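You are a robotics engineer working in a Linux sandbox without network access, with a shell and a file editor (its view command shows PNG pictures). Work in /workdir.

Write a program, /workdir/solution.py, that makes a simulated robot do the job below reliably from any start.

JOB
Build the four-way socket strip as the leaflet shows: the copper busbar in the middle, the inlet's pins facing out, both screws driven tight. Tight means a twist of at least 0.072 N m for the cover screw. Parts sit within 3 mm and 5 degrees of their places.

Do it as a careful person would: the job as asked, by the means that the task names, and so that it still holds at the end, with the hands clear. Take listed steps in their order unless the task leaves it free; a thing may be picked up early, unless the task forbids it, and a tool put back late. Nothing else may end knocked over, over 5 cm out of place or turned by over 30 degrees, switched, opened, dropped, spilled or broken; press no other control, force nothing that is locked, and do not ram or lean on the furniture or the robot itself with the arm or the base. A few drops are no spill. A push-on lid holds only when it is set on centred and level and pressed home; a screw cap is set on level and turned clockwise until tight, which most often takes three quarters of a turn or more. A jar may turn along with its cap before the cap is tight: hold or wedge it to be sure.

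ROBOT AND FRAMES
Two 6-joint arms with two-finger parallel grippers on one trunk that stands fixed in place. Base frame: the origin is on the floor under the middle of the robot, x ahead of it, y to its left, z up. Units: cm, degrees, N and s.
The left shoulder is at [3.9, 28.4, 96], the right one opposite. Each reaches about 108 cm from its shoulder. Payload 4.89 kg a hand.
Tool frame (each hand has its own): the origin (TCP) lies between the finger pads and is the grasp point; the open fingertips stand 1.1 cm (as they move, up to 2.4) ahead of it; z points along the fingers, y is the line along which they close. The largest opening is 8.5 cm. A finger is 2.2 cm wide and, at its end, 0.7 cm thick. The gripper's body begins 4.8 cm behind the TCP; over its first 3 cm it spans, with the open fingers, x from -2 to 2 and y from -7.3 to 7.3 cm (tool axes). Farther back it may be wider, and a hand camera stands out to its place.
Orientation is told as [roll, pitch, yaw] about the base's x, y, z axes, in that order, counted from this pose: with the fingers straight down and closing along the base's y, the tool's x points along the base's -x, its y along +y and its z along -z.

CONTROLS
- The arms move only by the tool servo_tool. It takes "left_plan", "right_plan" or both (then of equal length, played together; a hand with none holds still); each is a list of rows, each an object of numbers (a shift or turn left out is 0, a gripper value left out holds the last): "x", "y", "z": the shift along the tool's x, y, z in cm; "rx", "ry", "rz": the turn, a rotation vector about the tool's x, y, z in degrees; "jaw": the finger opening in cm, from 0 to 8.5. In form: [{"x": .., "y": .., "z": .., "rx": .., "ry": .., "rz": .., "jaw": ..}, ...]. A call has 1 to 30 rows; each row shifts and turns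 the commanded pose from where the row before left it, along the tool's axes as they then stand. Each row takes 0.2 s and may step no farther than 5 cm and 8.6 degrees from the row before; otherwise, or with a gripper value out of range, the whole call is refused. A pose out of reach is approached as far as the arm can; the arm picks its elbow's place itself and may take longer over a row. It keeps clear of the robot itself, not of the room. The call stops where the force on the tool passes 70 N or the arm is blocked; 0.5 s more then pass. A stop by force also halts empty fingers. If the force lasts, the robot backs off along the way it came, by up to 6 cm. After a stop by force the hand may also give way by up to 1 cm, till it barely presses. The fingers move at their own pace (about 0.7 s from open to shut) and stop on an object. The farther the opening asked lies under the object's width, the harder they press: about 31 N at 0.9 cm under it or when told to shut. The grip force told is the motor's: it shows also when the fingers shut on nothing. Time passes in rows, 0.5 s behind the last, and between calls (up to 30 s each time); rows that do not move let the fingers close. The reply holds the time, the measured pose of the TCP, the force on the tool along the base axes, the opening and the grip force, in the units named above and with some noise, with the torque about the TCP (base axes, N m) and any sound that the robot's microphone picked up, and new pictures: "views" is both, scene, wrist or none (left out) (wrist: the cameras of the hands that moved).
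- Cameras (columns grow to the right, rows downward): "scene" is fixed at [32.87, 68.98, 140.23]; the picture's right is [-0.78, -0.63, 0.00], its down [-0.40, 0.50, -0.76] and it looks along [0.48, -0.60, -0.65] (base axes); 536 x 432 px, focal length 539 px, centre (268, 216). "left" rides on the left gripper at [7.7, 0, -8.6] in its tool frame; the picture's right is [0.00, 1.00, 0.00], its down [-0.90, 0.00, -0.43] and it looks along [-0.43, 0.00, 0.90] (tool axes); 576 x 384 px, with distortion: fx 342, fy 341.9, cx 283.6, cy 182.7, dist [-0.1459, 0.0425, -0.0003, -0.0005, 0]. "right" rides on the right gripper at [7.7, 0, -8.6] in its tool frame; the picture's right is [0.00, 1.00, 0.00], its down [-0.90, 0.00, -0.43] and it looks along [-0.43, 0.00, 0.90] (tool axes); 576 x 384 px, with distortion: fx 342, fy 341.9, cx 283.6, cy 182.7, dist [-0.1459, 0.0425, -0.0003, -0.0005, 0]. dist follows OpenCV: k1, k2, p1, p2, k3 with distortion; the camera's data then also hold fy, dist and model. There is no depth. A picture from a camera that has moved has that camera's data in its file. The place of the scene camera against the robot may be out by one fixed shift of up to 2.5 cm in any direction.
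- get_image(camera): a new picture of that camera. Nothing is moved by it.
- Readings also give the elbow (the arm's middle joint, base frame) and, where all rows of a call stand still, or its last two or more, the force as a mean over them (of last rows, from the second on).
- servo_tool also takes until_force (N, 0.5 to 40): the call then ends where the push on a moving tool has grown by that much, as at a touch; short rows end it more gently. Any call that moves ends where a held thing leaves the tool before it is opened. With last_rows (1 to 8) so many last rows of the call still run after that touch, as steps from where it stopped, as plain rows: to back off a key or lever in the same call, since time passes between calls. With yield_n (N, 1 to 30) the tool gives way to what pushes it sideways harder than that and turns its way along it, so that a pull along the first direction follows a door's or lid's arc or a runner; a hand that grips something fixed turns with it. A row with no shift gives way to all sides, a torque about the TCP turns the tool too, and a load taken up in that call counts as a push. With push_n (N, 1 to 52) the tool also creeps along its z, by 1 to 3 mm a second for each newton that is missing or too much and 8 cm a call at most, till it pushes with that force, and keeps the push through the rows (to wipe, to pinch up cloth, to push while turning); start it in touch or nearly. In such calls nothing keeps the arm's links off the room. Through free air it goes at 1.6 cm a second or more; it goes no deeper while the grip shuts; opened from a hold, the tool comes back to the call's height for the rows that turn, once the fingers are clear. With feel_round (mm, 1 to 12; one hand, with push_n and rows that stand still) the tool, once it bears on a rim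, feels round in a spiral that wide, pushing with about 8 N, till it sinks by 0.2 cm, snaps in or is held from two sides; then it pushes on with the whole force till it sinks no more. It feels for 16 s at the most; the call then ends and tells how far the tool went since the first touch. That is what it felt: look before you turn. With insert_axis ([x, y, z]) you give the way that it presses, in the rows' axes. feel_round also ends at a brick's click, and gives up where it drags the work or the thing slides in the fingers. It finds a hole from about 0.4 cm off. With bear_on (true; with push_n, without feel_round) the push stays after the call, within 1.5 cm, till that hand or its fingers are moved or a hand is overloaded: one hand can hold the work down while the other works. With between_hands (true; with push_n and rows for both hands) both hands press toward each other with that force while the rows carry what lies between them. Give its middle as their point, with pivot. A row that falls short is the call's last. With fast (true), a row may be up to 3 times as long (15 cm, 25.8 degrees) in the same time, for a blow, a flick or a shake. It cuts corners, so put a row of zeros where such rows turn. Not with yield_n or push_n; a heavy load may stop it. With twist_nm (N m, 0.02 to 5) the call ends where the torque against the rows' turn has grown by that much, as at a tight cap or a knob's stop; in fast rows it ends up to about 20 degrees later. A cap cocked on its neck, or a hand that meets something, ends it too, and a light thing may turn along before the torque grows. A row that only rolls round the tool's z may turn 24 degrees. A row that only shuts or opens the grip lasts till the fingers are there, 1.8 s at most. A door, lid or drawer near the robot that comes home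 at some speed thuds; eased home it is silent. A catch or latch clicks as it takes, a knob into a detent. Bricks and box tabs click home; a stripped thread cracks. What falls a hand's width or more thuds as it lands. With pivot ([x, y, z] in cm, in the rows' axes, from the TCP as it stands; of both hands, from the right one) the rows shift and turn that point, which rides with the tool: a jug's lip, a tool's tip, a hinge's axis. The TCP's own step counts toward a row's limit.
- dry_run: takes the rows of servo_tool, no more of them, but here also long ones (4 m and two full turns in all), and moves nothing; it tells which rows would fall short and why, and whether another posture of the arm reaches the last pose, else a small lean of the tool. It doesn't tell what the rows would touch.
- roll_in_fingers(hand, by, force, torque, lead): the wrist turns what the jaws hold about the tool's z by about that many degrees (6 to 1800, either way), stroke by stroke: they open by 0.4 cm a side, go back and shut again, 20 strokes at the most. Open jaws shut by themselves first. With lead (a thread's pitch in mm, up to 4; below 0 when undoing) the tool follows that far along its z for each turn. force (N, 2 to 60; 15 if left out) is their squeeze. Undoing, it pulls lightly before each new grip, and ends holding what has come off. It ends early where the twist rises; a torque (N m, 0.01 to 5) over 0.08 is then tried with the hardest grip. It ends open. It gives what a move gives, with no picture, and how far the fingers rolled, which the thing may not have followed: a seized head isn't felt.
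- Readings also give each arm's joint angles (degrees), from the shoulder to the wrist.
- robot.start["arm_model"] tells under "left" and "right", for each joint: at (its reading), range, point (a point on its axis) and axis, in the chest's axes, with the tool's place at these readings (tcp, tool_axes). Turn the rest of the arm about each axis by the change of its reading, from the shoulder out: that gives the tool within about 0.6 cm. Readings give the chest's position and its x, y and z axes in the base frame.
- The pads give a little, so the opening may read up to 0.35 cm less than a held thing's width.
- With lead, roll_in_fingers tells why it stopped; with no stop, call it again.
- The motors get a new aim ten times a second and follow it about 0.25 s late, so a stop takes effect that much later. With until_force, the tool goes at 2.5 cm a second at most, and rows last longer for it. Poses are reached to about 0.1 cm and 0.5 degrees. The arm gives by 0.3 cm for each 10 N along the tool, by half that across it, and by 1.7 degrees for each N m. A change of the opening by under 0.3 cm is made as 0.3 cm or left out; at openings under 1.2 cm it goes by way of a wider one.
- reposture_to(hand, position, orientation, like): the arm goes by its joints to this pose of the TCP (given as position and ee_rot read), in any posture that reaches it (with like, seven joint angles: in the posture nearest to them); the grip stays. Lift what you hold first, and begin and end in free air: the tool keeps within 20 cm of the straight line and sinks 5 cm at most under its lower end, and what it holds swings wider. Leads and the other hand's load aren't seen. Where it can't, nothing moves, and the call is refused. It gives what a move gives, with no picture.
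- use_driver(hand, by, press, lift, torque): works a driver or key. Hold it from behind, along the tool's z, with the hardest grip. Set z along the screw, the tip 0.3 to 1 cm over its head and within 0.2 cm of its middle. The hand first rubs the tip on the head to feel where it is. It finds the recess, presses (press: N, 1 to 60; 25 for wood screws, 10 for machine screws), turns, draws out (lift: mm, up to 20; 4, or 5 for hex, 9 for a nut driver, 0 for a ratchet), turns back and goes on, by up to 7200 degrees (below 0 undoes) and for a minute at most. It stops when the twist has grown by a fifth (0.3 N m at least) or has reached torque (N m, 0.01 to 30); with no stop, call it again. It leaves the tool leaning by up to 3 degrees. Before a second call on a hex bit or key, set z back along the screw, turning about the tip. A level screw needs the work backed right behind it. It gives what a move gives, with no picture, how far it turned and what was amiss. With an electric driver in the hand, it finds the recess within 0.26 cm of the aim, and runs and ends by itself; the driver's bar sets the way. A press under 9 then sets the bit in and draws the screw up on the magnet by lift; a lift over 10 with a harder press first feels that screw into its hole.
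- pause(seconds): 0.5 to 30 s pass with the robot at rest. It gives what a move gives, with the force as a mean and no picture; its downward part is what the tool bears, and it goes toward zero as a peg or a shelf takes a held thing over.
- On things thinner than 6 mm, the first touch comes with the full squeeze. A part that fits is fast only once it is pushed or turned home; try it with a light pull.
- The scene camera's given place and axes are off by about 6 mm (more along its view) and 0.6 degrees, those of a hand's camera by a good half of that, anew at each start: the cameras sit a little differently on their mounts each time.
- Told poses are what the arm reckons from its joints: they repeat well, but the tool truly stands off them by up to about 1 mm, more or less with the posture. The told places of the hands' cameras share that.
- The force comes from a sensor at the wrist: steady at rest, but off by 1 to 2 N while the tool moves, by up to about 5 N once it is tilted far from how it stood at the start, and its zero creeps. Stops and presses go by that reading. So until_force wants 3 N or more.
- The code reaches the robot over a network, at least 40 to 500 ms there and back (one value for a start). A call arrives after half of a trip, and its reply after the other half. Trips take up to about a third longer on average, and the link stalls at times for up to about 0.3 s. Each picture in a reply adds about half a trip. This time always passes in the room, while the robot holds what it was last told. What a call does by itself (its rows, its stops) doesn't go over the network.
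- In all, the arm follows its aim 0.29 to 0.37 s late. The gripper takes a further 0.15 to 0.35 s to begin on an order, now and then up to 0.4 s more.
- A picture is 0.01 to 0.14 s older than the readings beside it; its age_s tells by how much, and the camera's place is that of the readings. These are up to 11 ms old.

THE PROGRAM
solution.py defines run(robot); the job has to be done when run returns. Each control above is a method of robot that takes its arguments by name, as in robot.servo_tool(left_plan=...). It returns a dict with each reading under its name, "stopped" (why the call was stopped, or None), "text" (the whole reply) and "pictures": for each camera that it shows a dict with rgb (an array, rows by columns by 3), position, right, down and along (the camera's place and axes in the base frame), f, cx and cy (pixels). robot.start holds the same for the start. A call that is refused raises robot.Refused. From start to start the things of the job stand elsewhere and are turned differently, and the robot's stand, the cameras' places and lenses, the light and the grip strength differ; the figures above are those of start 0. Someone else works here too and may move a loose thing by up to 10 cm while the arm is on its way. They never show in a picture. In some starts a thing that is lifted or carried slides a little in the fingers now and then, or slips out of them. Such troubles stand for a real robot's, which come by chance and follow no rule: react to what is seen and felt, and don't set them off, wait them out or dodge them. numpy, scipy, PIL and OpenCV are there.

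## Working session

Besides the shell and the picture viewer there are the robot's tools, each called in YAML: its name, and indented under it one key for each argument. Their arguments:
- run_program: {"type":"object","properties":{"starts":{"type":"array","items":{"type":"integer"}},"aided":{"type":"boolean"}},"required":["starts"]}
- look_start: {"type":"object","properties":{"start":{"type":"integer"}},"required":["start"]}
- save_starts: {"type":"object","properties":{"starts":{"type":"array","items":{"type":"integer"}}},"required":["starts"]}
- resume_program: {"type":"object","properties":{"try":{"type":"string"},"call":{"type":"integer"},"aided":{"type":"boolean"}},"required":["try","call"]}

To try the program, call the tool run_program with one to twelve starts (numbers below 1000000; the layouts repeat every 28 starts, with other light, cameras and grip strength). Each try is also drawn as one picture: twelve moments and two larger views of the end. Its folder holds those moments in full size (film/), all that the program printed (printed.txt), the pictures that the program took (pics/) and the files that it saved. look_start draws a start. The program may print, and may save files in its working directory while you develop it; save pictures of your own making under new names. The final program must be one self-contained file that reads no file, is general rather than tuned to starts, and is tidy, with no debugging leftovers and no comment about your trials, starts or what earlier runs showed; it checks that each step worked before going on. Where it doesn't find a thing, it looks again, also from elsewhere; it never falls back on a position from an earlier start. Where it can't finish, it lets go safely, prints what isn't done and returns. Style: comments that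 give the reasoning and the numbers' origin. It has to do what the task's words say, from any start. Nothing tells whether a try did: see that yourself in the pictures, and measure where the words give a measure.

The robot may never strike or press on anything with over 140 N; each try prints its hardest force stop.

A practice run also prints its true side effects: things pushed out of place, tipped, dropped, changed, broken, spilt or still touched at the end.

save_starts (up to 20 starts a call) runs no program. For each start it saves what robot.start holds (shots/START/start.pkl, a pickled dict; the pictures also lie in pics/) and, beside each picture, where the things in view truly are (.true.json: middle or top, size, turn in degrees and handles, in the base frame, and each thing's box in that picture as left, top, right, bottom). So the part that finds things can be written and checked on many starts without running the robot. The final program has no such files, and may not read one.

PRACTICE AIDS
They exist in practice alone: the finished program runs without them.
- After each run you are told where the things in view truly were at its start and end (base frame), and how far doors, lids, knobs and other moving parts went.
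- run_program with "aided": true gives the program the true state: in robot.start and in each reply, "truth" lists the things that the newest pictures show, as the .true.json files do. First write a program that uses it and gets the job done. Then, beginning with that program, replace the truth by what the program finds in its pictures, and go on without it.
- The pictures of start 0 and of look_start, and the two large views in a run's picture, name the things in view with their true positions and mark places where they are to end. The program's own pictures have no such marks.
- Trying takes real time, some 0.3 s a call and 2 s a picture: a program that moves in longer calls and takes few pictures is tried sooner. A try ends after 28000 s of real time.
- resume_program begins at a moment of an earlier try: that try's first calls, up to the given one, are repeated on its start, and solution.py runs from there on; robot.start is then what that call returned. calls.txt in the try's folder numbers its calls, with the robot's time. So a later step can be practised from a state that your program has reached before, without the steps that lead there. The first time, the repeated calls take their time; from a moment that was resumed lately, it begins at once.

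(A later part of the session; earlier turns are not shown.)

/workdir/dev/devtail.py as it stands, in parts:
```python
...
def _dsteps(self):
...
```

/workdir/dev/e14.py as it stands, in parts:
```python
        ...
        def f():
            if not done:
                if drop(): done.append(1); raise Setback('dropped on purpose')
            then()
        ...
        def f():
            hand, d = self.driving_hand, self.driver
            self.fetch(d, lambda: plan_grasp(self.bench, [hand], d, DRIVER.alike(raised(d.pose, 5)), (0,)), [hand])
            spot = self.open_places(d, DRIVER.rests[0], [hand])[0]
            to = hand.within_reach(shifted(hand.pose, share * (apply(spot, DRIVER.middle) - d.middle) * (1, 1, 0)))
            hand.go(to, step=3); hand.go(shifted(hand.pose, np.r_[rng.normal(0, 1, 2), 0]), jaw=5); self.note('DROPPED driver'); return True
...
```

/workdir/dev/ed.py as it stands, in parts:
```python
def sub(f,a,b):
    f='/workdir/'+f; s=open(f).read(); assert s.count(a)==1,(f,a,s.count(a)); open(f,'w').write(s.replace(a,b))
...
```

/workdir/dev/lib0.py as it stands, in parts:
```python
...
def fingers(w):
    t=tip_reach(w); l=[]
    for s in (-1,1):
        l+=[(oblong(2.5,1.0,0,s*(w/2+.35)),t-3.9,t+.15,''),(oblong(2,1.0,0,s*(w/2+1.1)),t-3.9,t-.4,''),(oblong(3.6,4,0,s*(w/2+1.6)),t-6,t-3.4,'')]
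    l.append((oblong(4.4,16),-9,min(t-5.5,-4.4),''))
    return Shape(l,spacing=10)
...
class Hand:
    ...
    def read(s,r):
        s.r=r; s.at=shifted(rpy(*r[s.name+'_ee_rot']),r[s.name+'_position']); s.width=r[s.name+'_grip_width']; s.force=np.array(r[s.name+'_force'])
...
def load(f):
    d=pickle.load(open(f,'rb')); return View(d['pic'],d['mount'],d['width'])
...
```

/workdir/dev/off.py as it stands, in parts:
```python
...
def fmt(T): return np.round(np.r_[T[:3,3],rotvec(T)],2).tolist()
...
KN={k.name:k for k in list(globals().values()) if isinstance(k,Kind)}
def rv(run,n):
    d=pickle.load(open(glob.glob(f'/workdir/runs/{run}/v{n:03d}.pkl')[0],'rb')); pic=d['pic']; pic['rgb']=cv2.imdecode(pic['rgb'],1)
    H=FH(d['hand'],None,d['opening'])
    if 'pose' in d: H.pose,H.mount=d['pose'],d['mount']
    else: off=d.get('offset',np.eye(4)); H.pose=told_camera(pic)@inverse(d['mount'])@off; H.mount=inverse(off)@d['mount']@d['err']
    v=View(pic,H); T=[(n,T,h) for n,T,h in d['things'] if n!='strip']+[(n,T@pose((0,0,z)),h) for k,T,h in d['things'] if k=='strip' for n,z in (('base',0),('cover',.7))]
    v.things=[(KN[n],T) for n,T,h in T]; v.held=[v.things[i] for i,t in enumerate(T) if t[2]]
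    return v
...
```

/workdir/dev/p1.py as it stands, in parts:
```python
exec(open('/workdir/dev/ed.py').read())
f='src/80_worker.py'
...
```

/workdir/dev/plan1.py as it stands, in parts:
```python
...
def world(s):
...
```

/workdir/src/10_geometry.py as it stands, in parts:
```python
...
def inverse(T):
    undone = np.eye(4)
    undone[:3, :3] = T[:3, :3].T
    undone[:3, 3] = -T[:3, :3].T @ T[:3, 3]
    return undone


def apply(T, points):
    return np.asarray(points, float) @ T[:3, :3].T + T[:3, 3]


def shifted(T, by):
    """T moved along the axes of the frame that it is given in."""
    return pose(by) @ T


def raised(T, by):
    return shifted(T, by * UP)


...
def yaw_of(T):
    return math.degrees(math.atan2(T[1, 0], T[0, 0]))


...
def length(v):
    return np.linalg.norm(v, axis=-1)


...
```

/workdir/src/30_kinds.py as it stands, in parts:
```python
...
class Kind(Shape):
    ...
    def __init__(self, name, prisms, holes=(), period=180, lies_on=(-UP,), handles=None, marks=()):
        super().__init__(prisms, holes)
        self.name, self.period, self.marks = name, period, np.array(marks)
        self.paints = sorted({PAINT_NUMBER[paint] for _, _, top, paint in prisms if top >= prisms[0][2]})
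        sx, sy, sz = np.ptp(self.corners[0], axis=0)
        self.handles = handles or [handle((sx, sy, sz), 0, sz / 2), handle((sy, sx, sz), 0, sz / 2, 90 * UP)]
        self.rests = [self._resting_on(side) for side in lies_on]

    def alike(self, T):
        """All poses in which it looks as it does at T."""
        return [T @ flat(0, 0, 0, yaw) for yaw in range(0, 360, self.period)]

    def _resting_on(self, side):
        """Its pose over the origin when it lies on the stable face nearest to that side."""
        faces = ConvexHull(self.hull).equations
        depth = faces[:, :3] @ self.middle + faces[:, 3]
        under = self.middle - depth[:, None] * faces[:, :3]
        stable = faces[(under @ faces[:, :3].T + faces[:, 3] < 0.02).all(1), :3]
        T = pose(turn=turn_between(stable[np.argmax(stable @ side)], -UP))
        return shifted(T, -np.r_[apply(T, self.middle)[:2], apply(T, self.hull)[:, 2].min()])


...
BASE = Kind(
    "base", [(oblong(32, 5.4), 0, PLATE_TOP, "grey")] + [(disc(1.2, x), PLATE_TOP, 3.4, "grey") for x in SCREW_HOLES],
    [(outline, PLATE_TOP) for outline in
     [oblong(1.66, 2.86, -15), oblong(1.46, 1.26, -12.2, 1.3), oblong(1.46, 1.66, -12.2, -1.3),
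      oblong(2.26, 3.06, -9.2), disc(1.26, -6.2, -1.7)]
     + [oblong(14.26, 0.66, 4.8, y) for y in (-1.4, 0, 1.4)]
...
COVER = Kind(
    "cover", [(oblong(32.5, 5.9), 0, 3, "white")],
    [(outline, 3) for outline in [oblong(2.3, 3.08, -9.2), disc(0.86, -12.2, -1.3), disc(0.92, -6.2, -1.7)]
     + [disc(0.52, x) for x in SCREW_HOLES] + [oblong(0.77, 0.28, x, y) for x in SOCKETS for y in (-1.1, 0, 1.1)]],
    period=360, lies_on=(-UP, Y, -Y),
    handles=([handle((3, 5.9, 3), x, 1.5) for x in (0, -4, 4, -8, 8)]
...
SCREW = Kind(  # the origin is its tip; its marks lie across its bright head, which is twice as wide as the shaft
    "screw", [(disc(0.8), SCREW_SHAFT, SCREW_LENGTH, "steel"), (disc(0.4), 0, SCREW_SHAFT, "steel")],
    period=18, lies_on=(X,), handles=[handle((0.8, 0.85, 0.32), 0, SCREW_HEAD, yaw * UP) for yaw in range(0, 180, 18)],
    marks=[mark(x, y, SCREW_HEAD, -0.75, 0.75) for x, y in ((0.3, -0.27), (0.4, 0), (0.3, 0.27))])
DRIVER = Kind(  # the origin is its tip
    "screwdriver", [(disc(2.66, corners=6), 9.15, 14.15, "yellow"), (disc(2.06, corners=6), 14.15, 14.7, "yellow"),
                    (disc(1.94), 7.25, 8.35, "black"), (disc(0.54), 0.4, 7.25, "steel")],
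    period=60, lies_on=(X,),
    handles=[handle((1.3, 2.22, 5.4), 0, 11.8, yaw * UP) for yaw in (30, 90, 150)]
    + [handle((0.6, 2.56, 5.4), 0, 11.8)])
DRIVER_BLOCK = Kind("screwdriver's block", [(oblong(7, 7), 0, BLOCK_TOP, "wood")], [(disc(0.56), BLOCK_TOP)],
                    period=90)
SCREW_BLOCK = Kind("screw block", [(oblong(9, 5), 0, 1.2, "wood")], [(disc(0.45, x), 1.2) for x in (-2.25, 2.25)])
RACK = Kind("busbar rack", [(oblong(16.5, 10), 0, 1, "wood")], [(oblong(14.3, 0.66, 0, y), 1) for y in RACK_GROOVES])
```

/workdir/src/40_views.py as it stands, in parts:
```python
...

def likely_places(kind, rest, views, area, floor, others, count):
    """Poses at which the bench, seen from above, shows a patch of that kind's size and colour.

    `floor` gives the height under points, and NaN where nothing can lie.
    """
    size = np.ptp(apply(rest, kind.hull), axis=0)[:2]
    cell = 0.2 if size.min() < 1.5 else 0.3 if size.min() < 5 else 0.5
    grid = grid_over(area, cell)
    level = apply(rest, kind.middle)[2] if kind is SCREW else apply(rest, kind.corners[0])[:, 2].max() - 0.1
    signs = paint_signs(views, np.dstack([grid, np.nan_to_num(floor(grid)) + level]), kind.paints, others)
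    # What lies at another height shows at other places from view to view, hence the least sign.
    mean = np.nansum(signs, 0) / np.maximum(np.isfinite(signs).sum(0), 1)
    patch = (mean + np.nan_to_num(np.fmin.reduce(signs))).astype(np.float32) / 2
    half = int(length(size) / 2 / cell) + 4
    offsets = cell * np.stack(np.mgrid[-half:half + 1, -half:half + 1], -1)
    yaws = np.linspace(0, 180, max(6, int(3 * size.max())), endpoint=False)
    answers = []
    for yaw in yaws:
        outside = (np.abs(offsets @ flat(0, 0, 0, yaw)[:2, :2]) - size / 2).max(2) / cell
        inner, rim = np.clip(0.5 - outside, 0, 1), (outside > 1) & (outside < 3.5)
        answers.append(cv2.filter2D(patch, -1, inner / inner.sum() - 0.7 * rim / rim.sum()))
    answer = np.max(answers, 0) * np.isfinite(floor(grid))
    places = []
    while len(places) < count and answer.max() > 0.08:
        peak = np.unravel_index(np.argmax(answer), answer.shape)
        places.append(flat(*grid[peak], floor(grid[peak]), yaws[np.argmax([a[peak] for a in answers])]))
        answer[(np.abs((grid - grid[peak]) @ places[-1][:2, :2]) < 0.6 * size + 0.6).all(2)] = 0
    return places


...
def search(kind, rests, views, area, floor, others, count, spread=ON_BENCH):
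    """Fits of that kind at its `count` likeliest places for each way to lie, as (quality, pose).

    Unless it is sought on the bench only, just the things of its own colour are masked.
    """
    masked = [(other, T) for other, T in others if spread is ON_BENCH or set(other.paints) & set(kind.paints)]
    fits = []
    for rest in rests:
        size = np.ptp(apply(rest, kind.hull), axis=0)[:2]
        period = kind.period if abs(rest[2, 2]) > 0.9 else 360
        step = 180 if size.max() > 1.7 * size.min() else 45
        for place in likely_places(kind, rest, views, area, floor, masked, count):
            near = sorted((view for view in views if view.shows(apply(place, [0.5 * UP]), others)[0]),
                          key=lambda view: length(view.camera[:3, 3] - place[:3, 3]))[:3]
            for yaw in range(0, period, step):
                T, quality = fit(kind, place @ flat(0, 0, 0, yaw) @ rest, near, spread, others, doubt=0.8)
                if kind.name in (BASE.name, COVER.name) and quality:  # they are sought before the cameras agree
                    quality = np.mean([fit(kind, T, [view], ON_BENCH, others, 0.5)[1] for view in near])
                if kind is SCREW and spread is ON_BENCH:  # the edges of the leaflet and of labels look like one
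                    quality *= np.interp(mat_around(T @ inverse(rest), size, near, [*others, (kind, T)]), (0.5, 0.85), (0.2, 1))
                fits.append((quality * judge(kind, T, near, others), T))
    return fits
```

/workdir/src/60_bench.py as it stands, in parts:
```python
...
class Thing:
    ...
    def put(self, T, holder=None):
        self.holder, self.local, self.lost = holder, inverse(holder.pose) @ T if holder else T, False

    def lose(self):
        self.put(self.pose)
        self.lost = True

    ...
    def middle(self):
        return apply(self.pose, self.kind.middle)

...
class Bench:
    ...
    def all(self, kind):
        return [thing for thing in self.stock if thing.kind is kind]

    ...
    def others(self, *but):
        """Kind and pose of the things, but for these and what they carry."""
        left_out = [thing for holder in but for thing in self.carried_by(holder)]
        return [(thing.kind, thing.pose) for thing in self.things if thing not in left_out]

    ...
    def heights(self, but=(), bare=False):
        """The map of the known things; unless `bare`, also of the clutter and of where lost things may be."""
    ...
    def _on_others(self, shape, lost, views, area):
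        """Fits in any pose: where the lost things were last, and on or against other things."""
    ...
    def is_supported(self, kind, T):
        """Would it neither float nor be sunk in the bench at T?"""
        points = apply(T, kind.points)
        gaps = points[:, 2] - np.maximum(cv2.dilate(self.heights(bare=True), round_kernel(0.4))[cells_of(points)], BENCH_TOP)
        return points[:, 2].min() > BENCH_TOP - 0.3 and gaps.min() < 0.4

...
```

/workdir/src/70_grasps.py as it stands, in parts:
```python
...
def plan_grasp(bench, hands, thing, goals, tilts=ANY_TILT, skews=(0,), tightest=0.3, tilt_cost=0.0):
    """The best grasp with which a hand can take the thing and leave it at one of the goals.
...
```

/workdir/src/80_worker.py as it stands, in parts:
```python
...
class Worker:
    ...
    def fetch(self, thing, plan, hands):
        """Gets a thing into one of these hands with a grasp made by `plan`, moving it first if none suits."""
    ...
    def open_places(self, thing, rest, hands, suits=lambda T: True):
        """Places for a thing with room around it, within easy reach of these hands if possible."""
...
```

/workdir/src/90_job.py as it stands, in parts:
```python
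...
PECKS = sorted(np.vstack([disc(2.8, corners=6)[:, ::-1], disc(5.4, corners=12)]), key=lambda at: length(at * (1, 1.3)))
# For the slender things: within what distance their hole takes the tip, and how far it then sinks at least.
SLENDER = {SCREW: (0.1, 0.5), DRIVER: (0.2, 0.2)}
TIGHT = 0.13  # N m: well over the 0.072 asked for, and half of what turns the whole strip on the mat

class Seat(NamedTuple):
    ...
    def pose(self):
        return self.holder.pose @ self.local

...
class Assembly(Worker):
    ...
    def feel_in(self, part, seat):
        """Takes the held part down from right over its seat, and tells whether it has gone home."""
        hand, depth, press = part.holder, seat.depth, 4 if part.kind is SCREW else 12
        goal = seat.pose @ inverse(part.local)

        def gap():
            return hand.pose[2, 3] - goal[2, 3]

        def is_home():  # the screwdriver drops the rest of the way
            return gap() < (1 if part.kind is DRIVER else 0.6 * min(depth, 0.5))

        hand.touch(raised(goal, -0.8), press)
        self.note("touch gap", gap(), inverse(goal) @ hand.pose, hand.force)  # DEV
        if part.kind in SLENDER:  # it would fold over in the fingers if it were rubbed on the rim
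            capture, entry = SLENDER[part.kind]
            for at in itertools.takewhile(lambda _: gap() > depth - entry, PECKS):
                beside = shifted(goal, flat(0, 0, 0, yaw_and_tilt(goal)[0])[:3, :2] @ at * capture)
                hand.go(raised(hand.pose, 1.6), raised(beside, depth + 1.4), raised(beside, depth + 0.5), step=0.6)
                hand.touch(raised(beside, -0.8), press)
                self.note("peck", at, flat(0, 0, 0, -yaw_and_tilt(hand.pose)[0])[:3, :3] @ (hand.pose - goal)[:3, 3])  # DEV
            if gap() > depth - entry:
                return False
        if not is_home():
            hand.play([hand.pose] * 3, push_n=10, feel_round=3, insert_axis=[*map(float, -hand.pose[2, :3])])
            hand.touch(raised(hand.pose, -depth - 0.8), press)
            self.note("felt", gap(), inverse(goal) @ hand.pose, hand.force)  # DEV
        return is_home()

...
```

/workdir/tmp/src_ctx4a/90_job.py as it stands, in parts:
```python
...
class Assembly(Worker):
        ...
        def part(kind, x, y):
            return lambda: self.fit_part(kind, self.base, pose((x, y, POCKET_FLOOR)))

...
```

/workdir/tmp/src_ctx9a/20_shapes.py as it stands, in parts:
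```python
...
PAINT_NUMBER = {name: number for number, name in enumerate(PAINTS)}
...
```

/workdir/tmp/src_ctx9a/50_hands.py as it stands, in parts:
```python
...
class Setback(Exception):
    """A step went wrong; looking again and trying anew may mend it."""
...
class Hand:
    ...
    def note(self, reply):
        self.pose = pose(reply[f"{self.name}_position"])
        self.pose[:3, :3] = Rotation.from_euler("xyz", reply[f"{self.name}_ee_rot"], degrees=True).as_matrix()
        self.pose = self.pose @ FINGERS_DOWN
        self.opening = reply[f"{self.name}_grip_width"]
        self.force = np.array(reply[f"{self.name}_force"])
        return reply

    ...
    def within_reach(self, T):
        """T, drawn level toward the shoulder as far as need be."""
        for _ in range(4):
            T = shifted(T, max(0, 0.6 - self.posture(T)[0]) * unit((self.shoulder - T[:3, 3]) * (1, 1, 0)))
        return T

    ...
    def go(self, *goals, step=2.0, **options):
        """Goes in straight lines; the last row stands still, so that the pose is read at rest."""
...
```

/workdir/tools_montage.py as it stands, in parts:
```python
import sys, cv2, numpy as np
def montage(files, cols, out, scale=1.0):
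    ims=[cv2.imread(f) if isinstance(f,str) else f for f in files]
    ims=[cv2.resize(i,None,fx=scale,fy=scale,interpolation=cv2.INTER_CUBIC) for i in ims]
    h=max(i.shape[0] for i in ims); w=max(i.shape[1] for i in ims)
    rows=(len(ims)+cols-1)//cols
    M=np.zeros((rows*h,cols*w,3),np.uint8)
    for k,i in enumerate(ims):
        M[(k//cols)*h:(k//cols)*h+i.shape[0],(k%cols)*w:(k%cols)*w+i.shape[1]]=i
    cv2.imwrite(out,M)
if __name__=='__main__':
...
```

```bash
cd /workdir && cp -r src tmp/src_ctx10a && cat dev/ed.py dev/off.py dev/k2.py | head -120; ls runs/038_start34 | head -5; grep -n "DROPPED\|looked for\|SETBACK" runs/038_start34/log.txt | cut -c1-170 | head -40
```

```text
def sub(f,a,b):
    f='/workdir/'+f; s=open(f).read(); assert s.count(a)==1,(f,a,s.count(a)); open(f,'w').write(s.replace(a,b))
def between(f,a,b,new):
    f='/workdir/'+f; s=open(f).read(); assert s.count(a)==1,(f,a,s.count(a)); i=s.index(a); j=s.index(b,i+1) if b else len(s); open(f,'w').write(s[:i]+new+s[j:])
import sys,glob,pickle,json,time; sys.path.insert(0,'/workdir')
from tools_montage import montage
for f in sorted(glob.glob('/workdir/src/*.py')): exec(compile(open(f).read(),f,'exec'))
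np.set_printoptions(suppress=True,precision=2,linewidth=200)
_st=pickle.load(open('/workdir/shots/0/start.pkl','rb'))
def told_camera(p): return framed(p['right'],p['down'],p['along'],p['position'])
class FH:
    def __init__(s,name,D=None,opening=8.5):
        s.name=name; s.opening=opening
        s.told_mount=inverse(shifted(FINGERS_DOWN,_st[name+'_position']))@told_camera(_st['pictures'][name]); s.mount=s.told_mount@(np.eye(4) if D is None else D)
    def view(s,pic): s.pose=told_camera(pic)@inverse(s.told_mount); return View(pic,s)
CALS=pickle.load(open('/workdir/tmp/cals.pkl','rb'))
def survey(s,cal=True):
    out=[]
    for h in ('left','right'):
        H=FH(h,CALS[s,h] if cal else None); out+=[H.view(pickle.load(open(f'/workdir/survey/{s}/{h}_{k}.pkl','rb'))['pic']) for k in range(4)]
    return out
def truth(s): return json.load(open(f'/workdir/shots/{s}/pics/000_scene.true.json'))['things']
def fmt(T): return np.round(np.r_[T[:3,3],rotvec(T)],2).tolist()
def draw(v,items,scale=2,gamma=.7):
    im=cv2.resize(v.picture['rgb'][:,:,::-1],None,fx=scale,fy=scale,interpolation=cv2.INTER_CUBIC); im=np.clip(255*(im/255.)**gamma,0,255).astype(np.uint8)
    for shape,T in items:
        e=Edges(v,shape,T,[o for o in items if o[1] is not T])
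        for u in v.pixels(apply(T,shape.points[e.index])): cv2.circle(im,tuple(int(round(a)) for a in ((u+.5)*scale-.5)*16),10,(0,255,255),-1,cv2.LINE_AA,4)
    return im
def crop(v,items,half=40,scale=3):
    u=v.pixels(apply(items[0][1],items[0][0].middle))*scale
    return cv2.getRectSubPix(draw(v,items,scale),(2*half*scale,2*half*scale),(float(u[0]),float(u[1])))
KN={k.name:k for k in list(globals().values()) if isinstance(k,Kind)}
def rv(run,n):
    d=pickle.load(open(glob.glob(f'/workdir/runs/{run}/v{n:03d}.pkl')[0],'rb')); pic=d['pic']; pic['rgb']=cv2.imdecode(pic['rgb'],1)
    H=FH(d['hand'],None,d['opening'])
    if 'pose' in d: H.pose,H.mount=d['pose'],d['mount']
    else: off=d.get('offset',np.eye(4)); H.pose=told_camera(pic)@inverse(d['mount'])@off; H.mount=inverse(off)@d['mount']@d['err']
    v=View(pic,H); T=[(n,T,h) for n,T,h in d['things'] if n!='strip']+[(n,T@pose((0,0,z)),h) for k,T,h in d['things'] if k=='strip' for n,z in (('base',0),('cover',.7))]
    v.things=[(KN[n],T) for n,T,h in T]; v.held=[v.things[i] for i,t in enumerate(T) if t[2]]
    return v
def zoom(v,p,items,half=60,scale=3,gamma=.6):
    u=(v.pixels(np.array(p,float))+.5)*scale-.5
    return cv2.getRectSubPix(draw(v,items,scale,gamma),(2*half*scale,2*half*scale),(float(u[0]),float(u[1])))
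def run_views(run,ns,cal=None):
    """views of a run with the mounts as they were after calibration"""
    st=pickle.load(open(sorted(glob.glob(f'/workdir/runs/{run}/state*.pkl'))[0],'rb')); vs=[rv(run,n) for n in ns]
    for v in vs: v.hand.mount=st['hands'][v.hand.name=='right'][0]
    return vs
def why(v,S,T,oth,half=80,scale=3,at=None):
    """overlay: red = edge not found, blue = paint wrong, green = fine"""
    e=Edges(v,S,T,oth); pts,rate,miss,sure=e.match(T,2); found=sure/(1+(miss/np.maximum(.9,.045*length(rate)))**4)
    im=draw(v,[],scale,.8)
    for u,f,p,o in zip(v.pixels(pts),found,e.painted,e.outline): cv2.circle(im,tuple(int(a) for a in (u+.5)*scale),1,(0,0,255) if f<.5 else (255,0,0) if o and p<.5 else (0,255,0),-1)
    u=(v.pixels(apply(T,S.middle if at is None else at))+.5)*scale
    return cv2.getRectSubPix(im,(2*half*scale,2*half*scale),(float(u[0]),float(u[1])))
exec(open('/workdir/dev/off.py').read())
def bench(v,lostk):
    b=Bench(); st=pickle.load(open('/workdir/runs/026_start48/state18.pkl','rb'))
    b.on_mat=np.unpackbits(st['on_mat']).reshape(b.on_mat.shape)>0
    for k,T in v.things:
        t=next(t for t in b.all(k) if t.lost); t.put(T)
    return b
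for ns in ((421,422,423),(197,198,199),(451,452,453),(455,456,457)):
    vs=[rv('026_start48',n) for n in ns]; b=bench(vs[0],SCREW)
    B=b.all(BASE)[0].pose
    for t in b.all(SCREW):
        if not t.lost and length(inverse(B)@t.pose[:,3]-[-6.2,0,2.9,1])>1: t.lose()
    lost=[t for t in b.all(SCREW) if t.lost]
    for t in lost: t.put(B@pose((14.8,0,2.9))); t.lose()
    mid=apply(B,(14.8,0,0)); area=mid[:2,None]+np.array([-1,1])*14.2
    f1=search(SCREW,SCREW.rests,vs,area,b.floor,b.others(),6); f2=b._on_others(SCREW,lost,vs,area)
    print(ns[0],*[f'{q:.2f}{np.round(T[:3,3],1).tolist()}' for q,T in sorted(f1,key=lambda f:-f[0])[:3]],'|',*[f'{q:.2f}{np.round(T[:3,3],1).tolist()}{"" if b.is_supported(SCREW,T) else "U"}' for q,T in sorted(f2,key=lambda f:-f[0])[:3]])
for s in (0,3,5,7,9,11,13,16,18,22,25):
    vs=survey(s); b=Bench(); r=np.load(f'/workdir/tmp/room{s}.npz'); b.on_mat=r['on_mat']; F=pickle.load(open(f'/workdir/tmp/found{s}.pkl','rb'))
    o=[(KN[n],T) for n,T in F if n!='screw']; tr=[T for n,T in F if n=='screw']
    f=sorted(search(SCREW,SCREW.rests,vs,WORK_AREA,b.floor,o,7),key=lambda f:-f[0])
    near=lambda T,U: length(apply(T,SCREW.middle)-apply(U,SCREW.middle))<1.2
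    print(s,*[f'{max([q for q,T in f if near(T,U)]+[0]):.2f}' for U in tr],f'false {max([q for q,T in f if not any(near(T,U) for U in tr)]+[0]):.2f}',end='; ')
calls.txt
film
film.png
log.txt
pics
7:180s c55 p21 DROPPED brass busbar
8:180s c55 p21 SETBACK dropped on purpose
9:198s c63 p24 looked for brass busbar 0.42 ('0.51', '[74.54 -3.53 74.30 | -81.5 -45.2 45.2]') []
16:272s c90 p29 looked for brass busbar 0.30 ('0.78', '[70.03 -0.96 74.00 | 0.0 -0.0 60.4]') []
36:378s c134 p37 DROPPED driver
37:378s c134 p37 SETBACK dropped on purpose
38:399s c142 p40 looked for screwdriver 0.42 ('0.42', '[75.75 -45.32 74.22 | 50.5 72.9 -55.9]') []
78:623s c213 p50 SETBACK the screwdriver does not sit as it should
79:640s c220 p53 looked for screwdriver 0.42 True ['screwdriver']
80:700s c244 p64 looked for screwdriver 0.30 ('0.39', '[79.67 -39.73 80.51 | 9.1 89.9 -8.5]') []
126:934s c325 p75 SETBACK the screwdriver does not sit as it should
127:950s c332 p78 looked for screwdriver 0.42 True ['screwdriver']
128:1008s c356 p89 looked for screwdriver 0.30 ('0.59', '[87.34 -31.86 80.40 | 50.0 79.2 -50.2]') []
168:1256s c432 p98 SETBACK the screwdriver does not sit as it should
169:1275s c439 p101 looked for screwdriver 0.42 ('0.53', '[87.21 -30.43 80.49 | 65.9 71.6 -65.8]') []
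187:1368s c476 p108 DROPPED driver
188:1368s c476 p108 SETBACK dropped on purpose
189:1388s c484 p111 looked for screwdriver 0.42 True ['screwdriver']
190:1446s c508 p122 looked for screwdriver 0.30 ('0.54', '[86.57 -45.90 75.01 | 49.0 79.8 -49.4]') []
228:1676s c585 p131 SETBACK the screwdriver does not sit as it should
229:1693s c592 p134 looked for screwdriver 0.42 ('0.57', '[85.67 -30.77 80.42 | 49.8 79.4 -50.0]') []
276:1961s c679 p145 SETBACK the screwdriver does not sit as it should
277:1978s c686 p148 looked for screwdriver 0.42 True ['screwdriver']
278:2037s c710 p159 looked for screwdriver 0.30 ('0.52', '[81.55 -32.57 74.99 | 56.7 76.1 -57.6]') []
284:2058s c718 p160 SETBACK stopped in row 4 (right hand): the held thing left the tool; the commanded pose is now the measured one
285:2075s c726 p163 looked for screwdriver 0.42 True ['screwdriver']
286:2136s c750 p174 looked for screwdriver 0.30 ('0.43', '[85.11 -31.51 74.92 | 70.4 68.1 -72.0]') []
340:2429s c854 p186 SETBACK the screwdriver does not sit as it should
341:2446s c861 p189 looked for screwdriver 0.42 True ['screwdriver']
342:2558s c915 p213 SETBACK the screwdriver is nowhere to be seen
343:2578s c921 p216 looked for screwdriver 0.42 ('0.55', '[84.99 -32.28 80.40 | 54.7 77.2 -55.8]') []
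359:2670s c957 p223 DROPPED driver
360:2670s c957 p223 SETBACK dropped on purpose
361:2691s c965 p226 looked for screwdriver 0.42 True ['screwdriver']
362:2785s c1007 p245 looked for screwdriver 0.30 ('0.54', '[81.45 -40.35 80.50 | 6.2 90.2 -6.2]') []
407:3032s c1083 p253 SETBACK stopped in row 7 (right hand): the held thing left the tool; the commanded pose is now the measured one
408:3052s c1091 p256 looked for screwdriver 0.42 True ['screwdriver']
409:3110s c1115 p267 looked for screwdriver 0.30 True ['screwdriver']
410:3168s c1139 p278 looked for screwdriver 0.30 ('0.55', '[83.06 -36.34 80.45 | 23.1 87.9 -22.3]') []
463:3467s c1237 p289 SETBACK the screwdriver does not sit as it should
```

```bash
cd /workdir && export OMP_NUM_THREADS=1 OPENBLAS_NUM_THREADS=1 && python3 - <<'E'
exec(open('dev/off.py').read())
pickle.dump({n:k.rests for n,k in KN.items()},open('tmp/rests_old.pkl','wb'))
E
python3 - <<'E'
exec(open('/workdir/dev/ed.py').read())
sub('src/30_kinds.py','''        self.paints = sorted({PAINT_NUMBER[paint] for _, _, top, paint in prisms if top >= prisms[0][2]})
''','''        # It is sought as a patch in the paints of its first prism and of what stands over that.
        self.paints = sorted({PAINT_NUMBER[paint] for _, _, top, paint in prisms if top >= prisms[0][2]})
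        self.patch = np.vstack([corners for corners, (*_, paint) in zip(self.corners, prisms)
                                if PAINT_NUMBER[paint] in self.paints])
        volumes = [cv2.contourArea(np.float32(outline)) * (top - foot) for outline, foot, top, _ in prisms]
        self.balance = np.average([corners.mean(0) for corners in self.corners], axis=0, weights=volumes)
''')
sub('src/30_kinds.py','''        depth = faces[:, :3] @ self.middle + faces[:, 3]
        under = self.middle - depth[:, None] * faces[:, :3]
        stable = faces[(under @ faces[:, :3].T + faces[:, 3] < 0.02).all(1), :3]
''','''        depth = faces[:, :3] @ self.balance + faces[:, 3]
        under = self.balance - depth[:, None] * faces[:, :3]
        stable = faces[(under @ faces[:, :3].T + faces[:, 3] < 0.005).all(1), :3]
''')
sub('src/40_views.py','''def likely_places(kind, rest, views, area, floor, others, count):
    """Poses at which the bench, seen from above, shows a patch of that kind's size and colour.

    `floor` gives the height under points, and NaN where nothing can lie.
    """
    size = np.ptp(apply(rest, kind.hull), axis=0)[:2]
''','''def likely_places(kind, rest, size, views, area, floor, others, count):
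    """Poses at which the bench, seen from above, shows a patch of that size in that kind's paints.

    `floor` gives the height under points, and NaN where nothing can lie.
    """
''')
sub('src/40_views.py','''        size = np.ptp(apply(rest, kind.hull), axis=0)[:2]
        period = kind.period''','''        patch = apply(rest, kind.patch)[:, :2]
        size, rest = np.ptp(patch, axis=0), shifted(rest, np.r_[-(patch.min(0) + patch.max(0)) / 2, 0])
        period = kind.period''')
sub('src/40_views.py','likely_places(kind, rest, views, area, floor, masked, count)','likely_places(kind, rest, size, views, area, floor, masked, count)')
E
cat > dev/k3.py <<'E'
exec(open('/workdir/dev/off.py').read())
old=pickle.load(open('tmp/rests_old.pkl','rb'))
for n,k in KN.items():
    for a,b in zip(old[n],k.rests):
        if np.abs(a-b).max()>1e-3: print(n,fmt(a),fmt(b))
def bench(run,v):
    b=Bench(); st=pickle.load(open(sorted(glob.glob(f'/workdir/runs/{run}/state*.pkl'))[0],'rb'))
    b.on_mat=np.unpackbits(st['on_mat']).reshape(b.on_mat.shape)>0
    for k,T in v.things:
        t=next(t for t in b.all(k) if t.lost); t.put(T)
    return b
for run,n0 in [('038_start34',n) for n in (38,51,76,99,109,132,146,161,187,214,224,254)]+[('038_start50',n) for n in (48,73,131,259,286)]:
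    vs=[rv(run,n) for n in range(n0,n0+3)]; b=bench(run,vs[0]); d=b.all(DRIVER)[0]; blk=b.all(DRIVER_BLOCK)[0]
    b.stock=[t for t in b.stock if not t.lost or t is d]
    d.put(blk.pose@pose((0,0,.4))); d.lose()
    area=blk.middle[:2,None]+np.array([-1,1])*(13+DRIVER.radius)
    f1=search(DRIVER,DRIVER.rests,vs,area,b.floor,b.others(),6); f2=b._on_others(DRIVER,[d],vs,area)
    sh=lambda f:[f'{q:.2f}{np.round(apply(T,(0,0,11.6)),1).tolist()}t{T[2,2]:.2f}{"" if b.is_supported(DRIVER,T) else "U"}' for q,T in sorted(f,key=lambda f:-f[0])[:2]]
    print(run[-2:],n0,np.round(blk.middle[:2],1),*sh(f1),'|',*sh(f2))
E
python3 dev/k3.py
```

```text
screwdriver [-7.51, 0.0, 0.23, 0.0, 84.22, 0.0] [-7.55, 0.0, 1.15, 0.0, 90.0, 0.0]
34 38 [ 90.  -41.1] 0.57[79.7, -56.1, 75.2]t-0.00 0.35[79.7, -56.2, 75.2]t-0.00 | 0.02[90.8, -41.2, 86.3]t1.00 0.01[90.0, -41.0, 86.0]t1.00
34 51 [ 90.1 -41. ] 0.08[94.9, -43.5, 75.2]t0.00 0.05[103.0, -43.6, 75.2]t0.00 | 0.56[91.6, -42.1, 80.6]t0.00 0.34[91.6, -42.1, 80.6]t-0.00
34 76 [ 90.  -40.9] 0.06[93.3, -47.9, 75.2]t-0.00 0.04[93.5, -48.2, 75.2]t0.00 | 0.61[92.3, -42.3, 80.5]t0.00 0.33[92.3, -42.2, 80.5]t-0.01
34 99 [ 90.  -40.9] 0.05[91.1, -52.1, 75.2]t0.00 0.02[91.7, -52.8, 75.2]t0.00 | 0.62[88.2, -42.0, 80.5]t-0.01 0.37[88.2, -41.8, 80.4]t-0.00
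34 109 [ 89.9 -41. ] 0.68[91.8, -56.2, 75.2]t-0.00 0.37[92.0, -56.5, 75.2]t-0.00 | 0.02[90.0, -40.9, 85.9]t1.00 0.02[90.0, -40.9, 85.9]t1.00
34 132 [ 89.9 -40.9] | 0.65[90.7, -41.2, 80.5]t0.00 0.37[90.6, -41.1, 80.5]t-0.00
34 146 [ 89.9 -40.9] 0.50[84.8, -43.7, 75.2]t-0.00 0.24[84.9, -44.1, 75.2]t-0.00 | 0.23[84.8, -43.9, 74.4]t-0.09U 0.14[84.5, -43.6, 77.1]t0.15
34 161 [ 89.9 -40.9] 0.47[84.6, -43.1, 75.2]t-0.00 0.29[84.6, -43.2, 75.2]t-0.00 | 0.57[84.6, -43.1, 75.1]t0.01 0.26[84.5, -43.3, 75.4]t-0.00
34 187 [ 90.2 -40.7] 0.07[90.8, -45.1, 75.2]t-0.00 0.07[88.6, -49.0, 75.2]t-0.00 | 0.61[88.7, -43.3, 80.4]t-0.00 0.35[88.7, -43.1, 80.4]t0.00
34 214 [ 90.2 -40.7] 0.04[94.7, -47.0, 75.2]t0.00 0.03[94.2, -46.9, 75.2]t0.00 | 0.64[88.7, -43.3, 80.5]t0.01 0.34[88.7, -43.3, 80.5]t0.00
34 224 [ 90.3 -40.7] 0.05[100.9, -41.7, 75.2]t-0.00 0.04[101.0, -41.9, 75.2]t-0.00 | 0.60[92.9, -41.9, 80.4]t-0.00 0.41[92.8, -41.9, 80.4]t-0.00
34 254 [ 90.3 -40.6] 0.09[97.1, -44.0, 75.2]t-0.00 0.06[97.0, -43.9, 75.2]t-0.00 | 0.55[93.2, -42.0, 80.5]t0.00 0.32[93.4, -42.0, 80.5]t-0.00
50 48 [ 87.7 -48.9] 0.50[95.9, -46.3, 75.2]t-0.00 0.37[96.1, -46.0, 75.2]t-0.00 | 0.04[88.3, -48.4, 85.9]t0.96 0.04[87.7, -48.8, 86.0]t1.00
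50 73 [ 87.8 -48.9] 0.08[94.7, -37.1, 75.2]t0.00 0.07[94.6, -37.4, 75.2]t0.00 | 0.57[88.9, -47.6, 80.5]t-0.01 0.32[89.0, -47.4, 80.5]t0.00
50 131 [ 87.7 -48.8] 0.05[93.7, -60.6, 75.2]t-0.00 0.04[94.1, -61.3, 75.2]t0.00 | 0.58[88.8, -49.9, 80.5]t-0.00 0.35[88.7, -49.8, 80.5]t-0.00
50 259 [ 87.6 -48.8] 0.06[96.8, -42.1, 75.2]t-0.00 0.04[92.8, -38.3, 75.2]t-0.00 | 0.59[89.9, -48.9, 80.5]t-0.00 0.31[90.0, -48.8, 80.4]t0.01
50 286 [ 87.6 -48.8] 0.01[93.4, -50.5, 75.2]t0.00 0.01[94.6, -49.8, 75.2]t0.00 | 0.60[89.9, -48.9, 80.5]t0.01 0.39[89.9, -48.8, 80.5]t-0.00
```

```bash
cd /workdir && for r in runs/026_start* runs/02[3-5]_start* ; do echo -n "$r: "; awk '/=== step 22/{f=1} f&&/touch gap|felt|peck/{printf "%s; ", substr($0, index($0,$4), 80)}' $r/log.txt; echo; done 2>/dev/null | cut -c1-260 | head -20; sed -n 169,186p runs/038_start34/log.txt | cut -c1-200;  sed -n 343,358p runs/038_start34/log.txt | cut -c1-200
```

```text
runs/026_start28: 
runs/026_start31: 
runs/026_start34: touch gap -0.09 [-0.02 0.02 0.09 | 0.1 0.1 0.2] [0.4, 0.0, 1.4]; 
runs/026_start37: touch gap 4.14 [0.02 -0.07 -4.14 | -0.1 -0.3 -0.0] [-2.7, -0.9, 0.5]; felt -0.08 [0.04 0.11 0.08 | 0.2 -0.1 -0.0] [-2.2, -1.1, 1.2]; 
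runs/026_start45: 
runs/026_start48: 
runs/026_start50: touch gap 4.13 [0.04 0.06 -4.13 | 0.0 -0.2 0.0] [-1.0, -2.6, 1.9]; felt -0.08 [-0.13 0.02 0.08 | 0.0 0.1 0.0] [-1.0, -2.1, 2.0]; 
runs/026_start53: 
runs/023_start4: touch gap -0.01 [-0.05 -0.04 0.01 | -0.2 0.2 0.1] [0.5, 0.4, 1.4]; 
runs/023_start9: touch gap 4.18 [0.05 0.04 -4.18 | 0.1 -0.2 -0.1] [-0.2, -0.1, -0.4]; felt -0.02 [-0.15 -0.08 0.02 | -0.4 0.3 -0.1] [0.5, -0.6, -0.2]; 
runs/024_start4: 
runs/025_start9: 
1275s c439 p101 looked for screwdriver 0.42 ('0.53', '[87.21 -30.43 80.49 | 65.9 71.6 -65.8]') []
1275s c439 p101 plan screwdriver right tool[-2.14, -0.0, 12.69] open 4.6 goal[89.5, -38.8, 87.1] yt[-75.0, -45.0]
1281s c441 p102 confirm screwdriver 0.58 [0.00 -0.02 -0.11 | -0.0 -0.0 -0.0] 0.58 0.58
1288s c445 p102 gripped screwdriver 2.59 2.56 [0.03 0.00 0.04 | -0.2 0.3 0.3]
1296s c448 p103 held screwdriver 0.61 [0.00 0.02 0.01 | 0.0 -0.0 0.8]
1296s c448 p103 confirm screwdriver's block 0.96 [-0.20 0.04 0.00 | 0.0 0.0 0.4] 0.96 0.96
1301s c451 p104 held screwdriver 0.59 [0.00 0.00 -0.00 | 0.0 -0.0 -0.1]
1301s c451 p104 confirm screwdriver's block 0.89 [-0.02 -0.02 0.00 | 0.0 0.0 -0.4] 0.89 0.89
1310s c456 p104 settled [-0.03 0.03 -0.03 | 0.2 -0.2 -0.4]
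1315s c457 p104 touch gap 4.24 [-2.92 -0.08 -3.07 | -0.1 -0.6 0.0] [0.7, -1.7, 2.4]
1324s c458 p104    >> the right tool went since the first touch: [0.0, -0.08, -4.25]
1324s c458 p104    >> stopped in row 3 (right hand): it sank and bears again, or is held from two sides; the commanded pose is now the measured one
1326s c459 p104 felt -0.02 [-0.00 -0.01 0.03 | 0.2 -1.3 0.2] [0.8, -2.0, 3.0]
1348s c467 p107 confirm screwdriver's block 0.67 [0.19 0.05 0.00 | 0.0 -0.0 -0.0] 0.65 0.67
1348s c467 p107 inspect screwdriver 0.47 [-0.05 -0.05 0.06 | -0.5 1.0 0.9] True 0.30 0.47
1348s c467 p107 plan screwdriver right tool[-0.0, 0.0, 13.38] open 4.2 goal[90.0, -40.9, 92.8] yt[-45.0, 0.0]
1354s c469 p108 confirm screwdriver's block 0.66 [-0.02 0.04 0.00 | 0.0 0.0 -0.1] 0.66 0.66
1362s c473 p108 gripped screwdriver 2.24 2.22 [-0.04 0.06 -0.03 | -0.2 0.1 0.0]
2578s c921 p216 looked for screwdriver 0.42 ('0.55', '[84.99 -32.28 80.40 | 54.7 77.2 -55.8]') []
2578s c921 p216 plan screwdriver right tool[-2.13, -0.02, 10.82] open 4.6 goal[88.2, -40.0, 85.2] yt[-19.0, -45.0]
2583s c923 p217 confirm screwdriver 0.62 [-0.00 -0.04 -0.10 | -0.2 -0.0 0.0] 0.62 0.56
2590s c927 p217 gripped screwdriver 2.59 2.56 [-0.08 0.06 0.03 | -0.0 -0.0 -0.2]
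2598s c930 p218 held screwdriver 0.58 [-0.00 0.02 0.01 | -0.0 0.0 1.2]
2598s c930 p218 confirm screwdriver's block 0.96 [-0.09 -0.19 -0.00 | 0.0 -0.0 -0.3] 0.96 0.96
2603s c933 p219 held screwdriver 0.61 [-0.00 0.00 0.01 | 0.0 0.0 0.1]
2603s c933 p219 confirm screwdriver's block 0.84 [-0.01 -0.05 0.00 | -0.0 -0.0 -0.0] 0.84 0.84
2611s c937 p219 settled [-0.02 -0.01 -0.01 | 0.1 0.1 0.1]
2628s c940 p219 touch gap -0.02 [0.04 0.03 -0.01 | 0.1 -0.7 0.1] [1.6, -0.8, 1.8]
2651s c948 p222 confirm screwdriver's block 0.62 [0.14 0.17 0.00 | 0.0 0.0 0.2] 0.62 0.61
2651s c948 p222 inspect screwdriver 0.47 [-0.05 -0.08 0.04 | -0.5 0.7 0.9] True 0.47 0.47
2651s c948 p222 plan screwdriver right tool[-0.0, -0.0, 13.38] open 4.2 goal[90.2, -40.6, 92.8] yt[11.0, 0.0]
2656s c950 p223 confirm screwdriver's block 0.62 [-0.04 -0.03 -0.00 | 0.0 -0.0 0.6] 0.62 0.62
2663s c954 p223 gripped screwdriver 2.24 2.22 [0.05 0.03 0.01 | 0.0 -0.3 -0.1]
2670s c957 p223    >> heard: thud, thud
```

```bash
cd /workdir && python3 - <<'E'
exec(open('/workdir/dev/ed.py').read())
sub('src/90_job.py','''# For the slender things: within what distance their hole takes the tip, and how far it then sinks at least.
SLENDER = {SCREW: (0.1, 0.5), DRIVER: (0.2, 0.2)}
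''','''# For the slender things: within what distance their hole takes the tip, how far it then sinks at least,
# and what push (N) they bear on the rim without folding over in the fingers.
SLENDER = {SCREW: (0.1, 0.5, 4), DRIVER: (0.2, 0.2, 6)}
''')
sub('src/90_job.py','''        hand, depth, press = part.holder, seat.depth, 4 if part.kind is SCREW else 12
        goal = seat.pose @ inverse(part.local)
''','''        hand, depth, goal = part.holder, seat.depth, seat.pose @ inverse(part.local)
        capture, entry, press = SLENDER.get(part.kind, (0, 0, 12))
''')
sub('src/90_job.py','''  # it would fold over in the fingers if it were rubbed on the rim
            capture, entry = SLENDER[part.kind]
''','''  # it is lifted from place to place, since rubbing would fold it over as well
''')
E
cat > dev/e15.py <<'E'
def _exp_steps(self):
    steps = _dsteps(self); rng = np.random.default_rng(int(abs(self.hands[0].pose[0, 3]) * 100))
    def once(drop, then):
        done = []
        def f():
            if not done:
                if drop(): done.append(1); raise Setback('dropped on purpose')
            done.append(1)
            if len(done) < 5: then()
        return 'x', f
    def drop_driver(share):
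        def f():
            hand, d = self.driving_hand, self.driver
            if not d.holder: return True
            self.fetch(d, lambda: plan_grasp(self.bench, [hand], d, DRIVER.alike(raised(d.pose, 5)), (0,)), [hand])
            spot = self.open_places(d, DRIVER.rests[0], [hand])[0]
            to = hand.within_reach(shifted(hand.pose, share * (apply(spot, DRIVER.middle) - d.middle) * (1, 1, 0)))
            hand.go(to, step=3); hand.go(shifted(hand.pose, np.r_[rng.normal(0, 1, 2), 0]), jaw=5); self.note('DROPPED driver'); return True
        return f
    return [steps[0], once(drop_driver(1), self.put_driver_back), once(drop_driver(0.15), self.put_driver_back), once(drop_driver(0.6), self.put_driver_back)]
Assembly.steps = _exp_steps
E
export OMP_NUM_THREADS=1 OPENBLAS_NUM_THREADS=1; cat dev/plan1.py | head -50
```

```text
exec(open('/workdir/dev/off.py').read())
class Rb: start=_st; Refused=KeyError
def world(s):
    w=Assembly(Rb); w.note=lambda *a:None
    for n,T in pickle.load(open(f'/workdir/tmp/found{s}.pkl','rb')): next(t for t in w.bench.all(KN[n]) if t.lost).put(T)
    r=np.load(f'/workdir/tmp/room{s}.npz'); w.bench.on_mat,w.bench.clutter=r['on_mat'],r['clutter']
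    w.line=[]; w.driving_hand=w.hands[1]; dr=w.driver; dr.put(dr.pose,w.block); w.travel=lambda *a:None
    def drive(screw,seat):
        hand=w.driving_hand
        if dr.holder is not hand: w.fetch(dr, lambda: plan_grasp(w.bench, [hand], dr, DRIVER.alike(raised(dr.pose, 5)), (0,)),[hand])
    w.drive=drive
    def take(thing,g,lift=True):
        if thing.first_taken_at is None: thing.first_taken_at=thing.pose
        T=thing.pose@g.tool; w.g=g; w.desc=f'{g.hand.name[0]}{yaw_and_tilt(T)[1]:.0f}'
        sk=length(rotvec(inverse(T@g.held)@thing.pose))
        if abs(sk)>3: w.desc+=f's{sk:.0f}'
        w.last=g.hand; g.hand.pose=T; thing.put(T@g.held,g.hand); return True
    def set_down(thing,goal): d=length(goal[:2,3]-thing.pose[:2,3]); thing.put(goal); w.line.append(f'({thing.kind.name[:2]}{thing.kind.name[-1]}:{w.desc}>{d:.0f})')
    def push_in(part,seat):
        part.put(seat.pose); T=inverse(w.g.held); tip=apply(T,[0,0,tip_reach(w.g.width)])
        if part.kind in (COVER,SCREW) or VERB: w.line.append(f'{part.kind.name[:3]}:{w.desc}'+(f'@{tip[2]:.1f}' if VERB else ''))
    def let_go(thing,goal): w.desc+='S'; set_down(thing,goal)
    w.let_go=let_go
    for h in w.hands: h.go=lambda *a,**k:None
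    def attempt(step): step()
    w.take,w.set_down,w.push_in,w.survey,w.attempt=take,set_down,push_in,lambda:None,attempt
    w.look_for=w.free_hands=w.check_parts=lambda *a:None; w.inspect=lambda p,s:p.put(s.pose,s.holder)
    return w
VERB=len(sys.argv)<4
if __name__=='__main__':
  for s in map(int,sys.argv[1:]):
    w=world(s); t=time.time()
    try: w.work()
    except Setback as e: w.line.append('!!'+str(e))
    print(s,f'{time.time()-t:.0f}s',' '.join(w.line),flush=True)
```

```bash
cd /workdir && export OMP_NUM_THREADS=1 OPENBLAS_NUM_THREADS=1; (timeout 560 python3 dev/plan1.py $(seq 0 2 27) > tmp/pa.txt 2>&1 &  timeout 560 python3 dev/plan1.py $(seq 1 2 27) > tmp/pb.txt 2>&1; wait); cat tmp/pa.txt tmp/pb.txt | sort -n | cut -c1-230
```

```text
0 17s (shr:r-25s30>40) (bae:l-0S>13) cov:l-0 (scw:r-15>42) scr:l55 (scw:l-25>35) scr:l55
1 12s (int:l0>21) cov:r-0 (scw:r-0>28) scr:l55 (scw:r-15s15>34) scr:r55
2 23s (cor:l-35s15>29) cov:r-20 (scw:r-0>26) scr:r55 (scw:r0>17) scr:r55
3 9s cov:r-0 (scw:r-0>27) scr:r55 (scw:r-0>36) scr:r55
4 6s cov:r-0 (scw:r0>27) scr:r55 scr:r55
5 4s cov:r0 (scw:r-0>30) scr:r55 (scw:r-15>43) scr:r55
6 10s cov:r-20 (scw:r-15>35) scr:r55 (scw:r-35s30>31) scr:r55 (sck:r-35S>10) (sck:r25S>8)
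7 8s cov:r0 (scw:r42>22) scr:l55 (scw:r0>31) scr:r55
8 7s cov:l-20 (scw:l-35s30>31) scr:r55 (scw:r47>23) scr:r55
9 6s cov:r0 scr:r55 (scw:r0s15>15) scr:r55
10 9s cov:r-0 (scw:r-25>21) scr:l55 scr:r55 (sck:r-35S>12) (sck:r25S>10)
11 11s (shr:r-35>45) cov:r0 scr:r55 (scw:r0>5) scr:r55 (sck:r-35S>10) (sck:r25S>8)
12 9s cov:r0 (scw:r0>28) scr:l55 (scw:r-15>14) scr:r55
13 10s (suk:l-35>21) cov:r-0 (scw:r-0>26) scr:l55 (scw:r-25>29) scr:r55
14 9s cov:l20 (scw:r-15s45>14) scr:r55 (scw:r15>14) scr:r55
15 9s cov:r0 (scw:r-15>22) scr:r55 (scw:r35>38) scr:r55
16 14s cov:r-10 scr:r55 !!no hand can take the screw where it lies
17 18s (cor:l-47s30>47) (int:l-15>28) cov:r0 (scw:r-42s15>44) scr:r55 scr:r55
18 5s cov:r0 scr:r55 (scw:r-0>8) scr:r55
19 10s cov:r-0 (scw:r0>28) scr:l55 (scw:r0>16) scr:r55 (sck:r25S>10) (sck:r25S>8)
20 16s (int:l-35>32) (shr:r0>27) (bae:l0S>17) (cor:r-35>11) cov:l0 (scw:r-35s45>38) scr:l55 (scw:r35>42) scr:l55 (sck:r-35S>7) (sck:r25S>5)
21 9s cov:r-0 (scw:r0>33) scr:l55 (scw:r-15>27) scr:r55
22 8s cov:r-0 scr:r55 (scw:r-0>14) scr:l55
23 7s cov:r-0 (scw:r-0>26) scr:r55 (scw:r0>19) scr:r55 (sck:r-35S>19) (sck:r25S>19)
24 9s cov:r-0 (scw:l-15>29) scr:r55 scr:r55
25 9s cov:r-0 (scw:r-0>29) scr:r55 (scw:r0s30>34) scr:r55
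26 10s (shr:r-42s30>41) (bae:r0S>7) cov:r10 scr:r55 (scw:r15>33) scr:l55
27 10s cov:r10 (scw:r-0>32) scr:r55 (scw:r-0>26) scr:l55 (sck:r-35S>11) (sck:r25S>9)
```

```bash
cd /workdir && export OMP_NUM_THREADS=1 OPENBLAS_NUM_THREADS=1; cat > tmp/q.py <<'E'
import sys; sys.argv=['x']; __name__='q'
exec(open('/workdir/dev/plan1.py').read())
w=world(16)
for t in w.bench.things:
    if t.kind in (SCREW,DRIVER_BLOCK,SCREW_BLOCK,BASE,COVER,RACK): print(t.kind.name,np.round(t.middle,1),round(yaw_of(t.pose@inverse(t.kind.rests[0]))),[round(length(t.middle[:2]-h.shoulder[:2])) for h in w.hands])
H=w.bench.heights(); im=np.clip((H-73.8)*30,0,255).astype(np.uint8); im=cv2.applyColorMap(im,cv2.COLORMAP_JET); im[~w.bench.on_mat]//=2
cv2.imwrite('tmp/a.png',cv2.resize(im[::-1,::-1],None,fx=.6,fy=.6))
E
python3 tmp/q.py
```

```text
base [77.8 -6.6 75.7] -85 [87, 80]
cover [91.2 -7.  75.5] -99 [98, 92]
busbar rack [68.8 24.  74.5] 90 [65, 91]
screwdriver's block [ 97.2 -40.3  76.6] 67 [123, 91]
screw block [ 87.9 -32.9  74.6] 90 [111, 82]
screw [ 74.3 -26.6  74.3] 160 [97, 70]
```

look_start:
  start: 16

```text
time_s: 0.0
left_position: [52.76, 18.88, 100.34]
left_ee_rot: [0.0, 0.1, 0.0]
left_force: [0.0, 0.0, 0.0]
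left_moment: [0.0, 0.0, 0.0]
left_grip_width: 8.53
left_grip_force: 0.0
left_joint angles: [11.4, 5.1, 0.0, 105.5, 110.5, 90.0, 11.4]
left_elbow: [9.61, 40.62, 138.3]
right_position: [52.41, -28.68, 108.37]
right_ee_rot: [0.0, 0.2, 0.0]
right_force: [0.0, 0.0, 0.0]
right_moment: [0.0, 0.0, 0.0]
right_grip_width: 8.53
right_grip_force: 0.1
right_joint angles: [-0.1, -3.1, 0.0, 101.7, 98.4, 90.0, 0.0]
right_elbow: [3.69, -41.31, 138.41]
chest position: [-0.0, -0.01, 95.98]
chest axes: [[1.0, 0.0, 0.0], [0.0, 1.0, 0.0], [0.0, 0.0, 1.0]]
pictures: runs/039_start16/pics/000_scene.png, runs/039_start16/pics/000_right.png, runs/039_start16/pics/000_left.png
```

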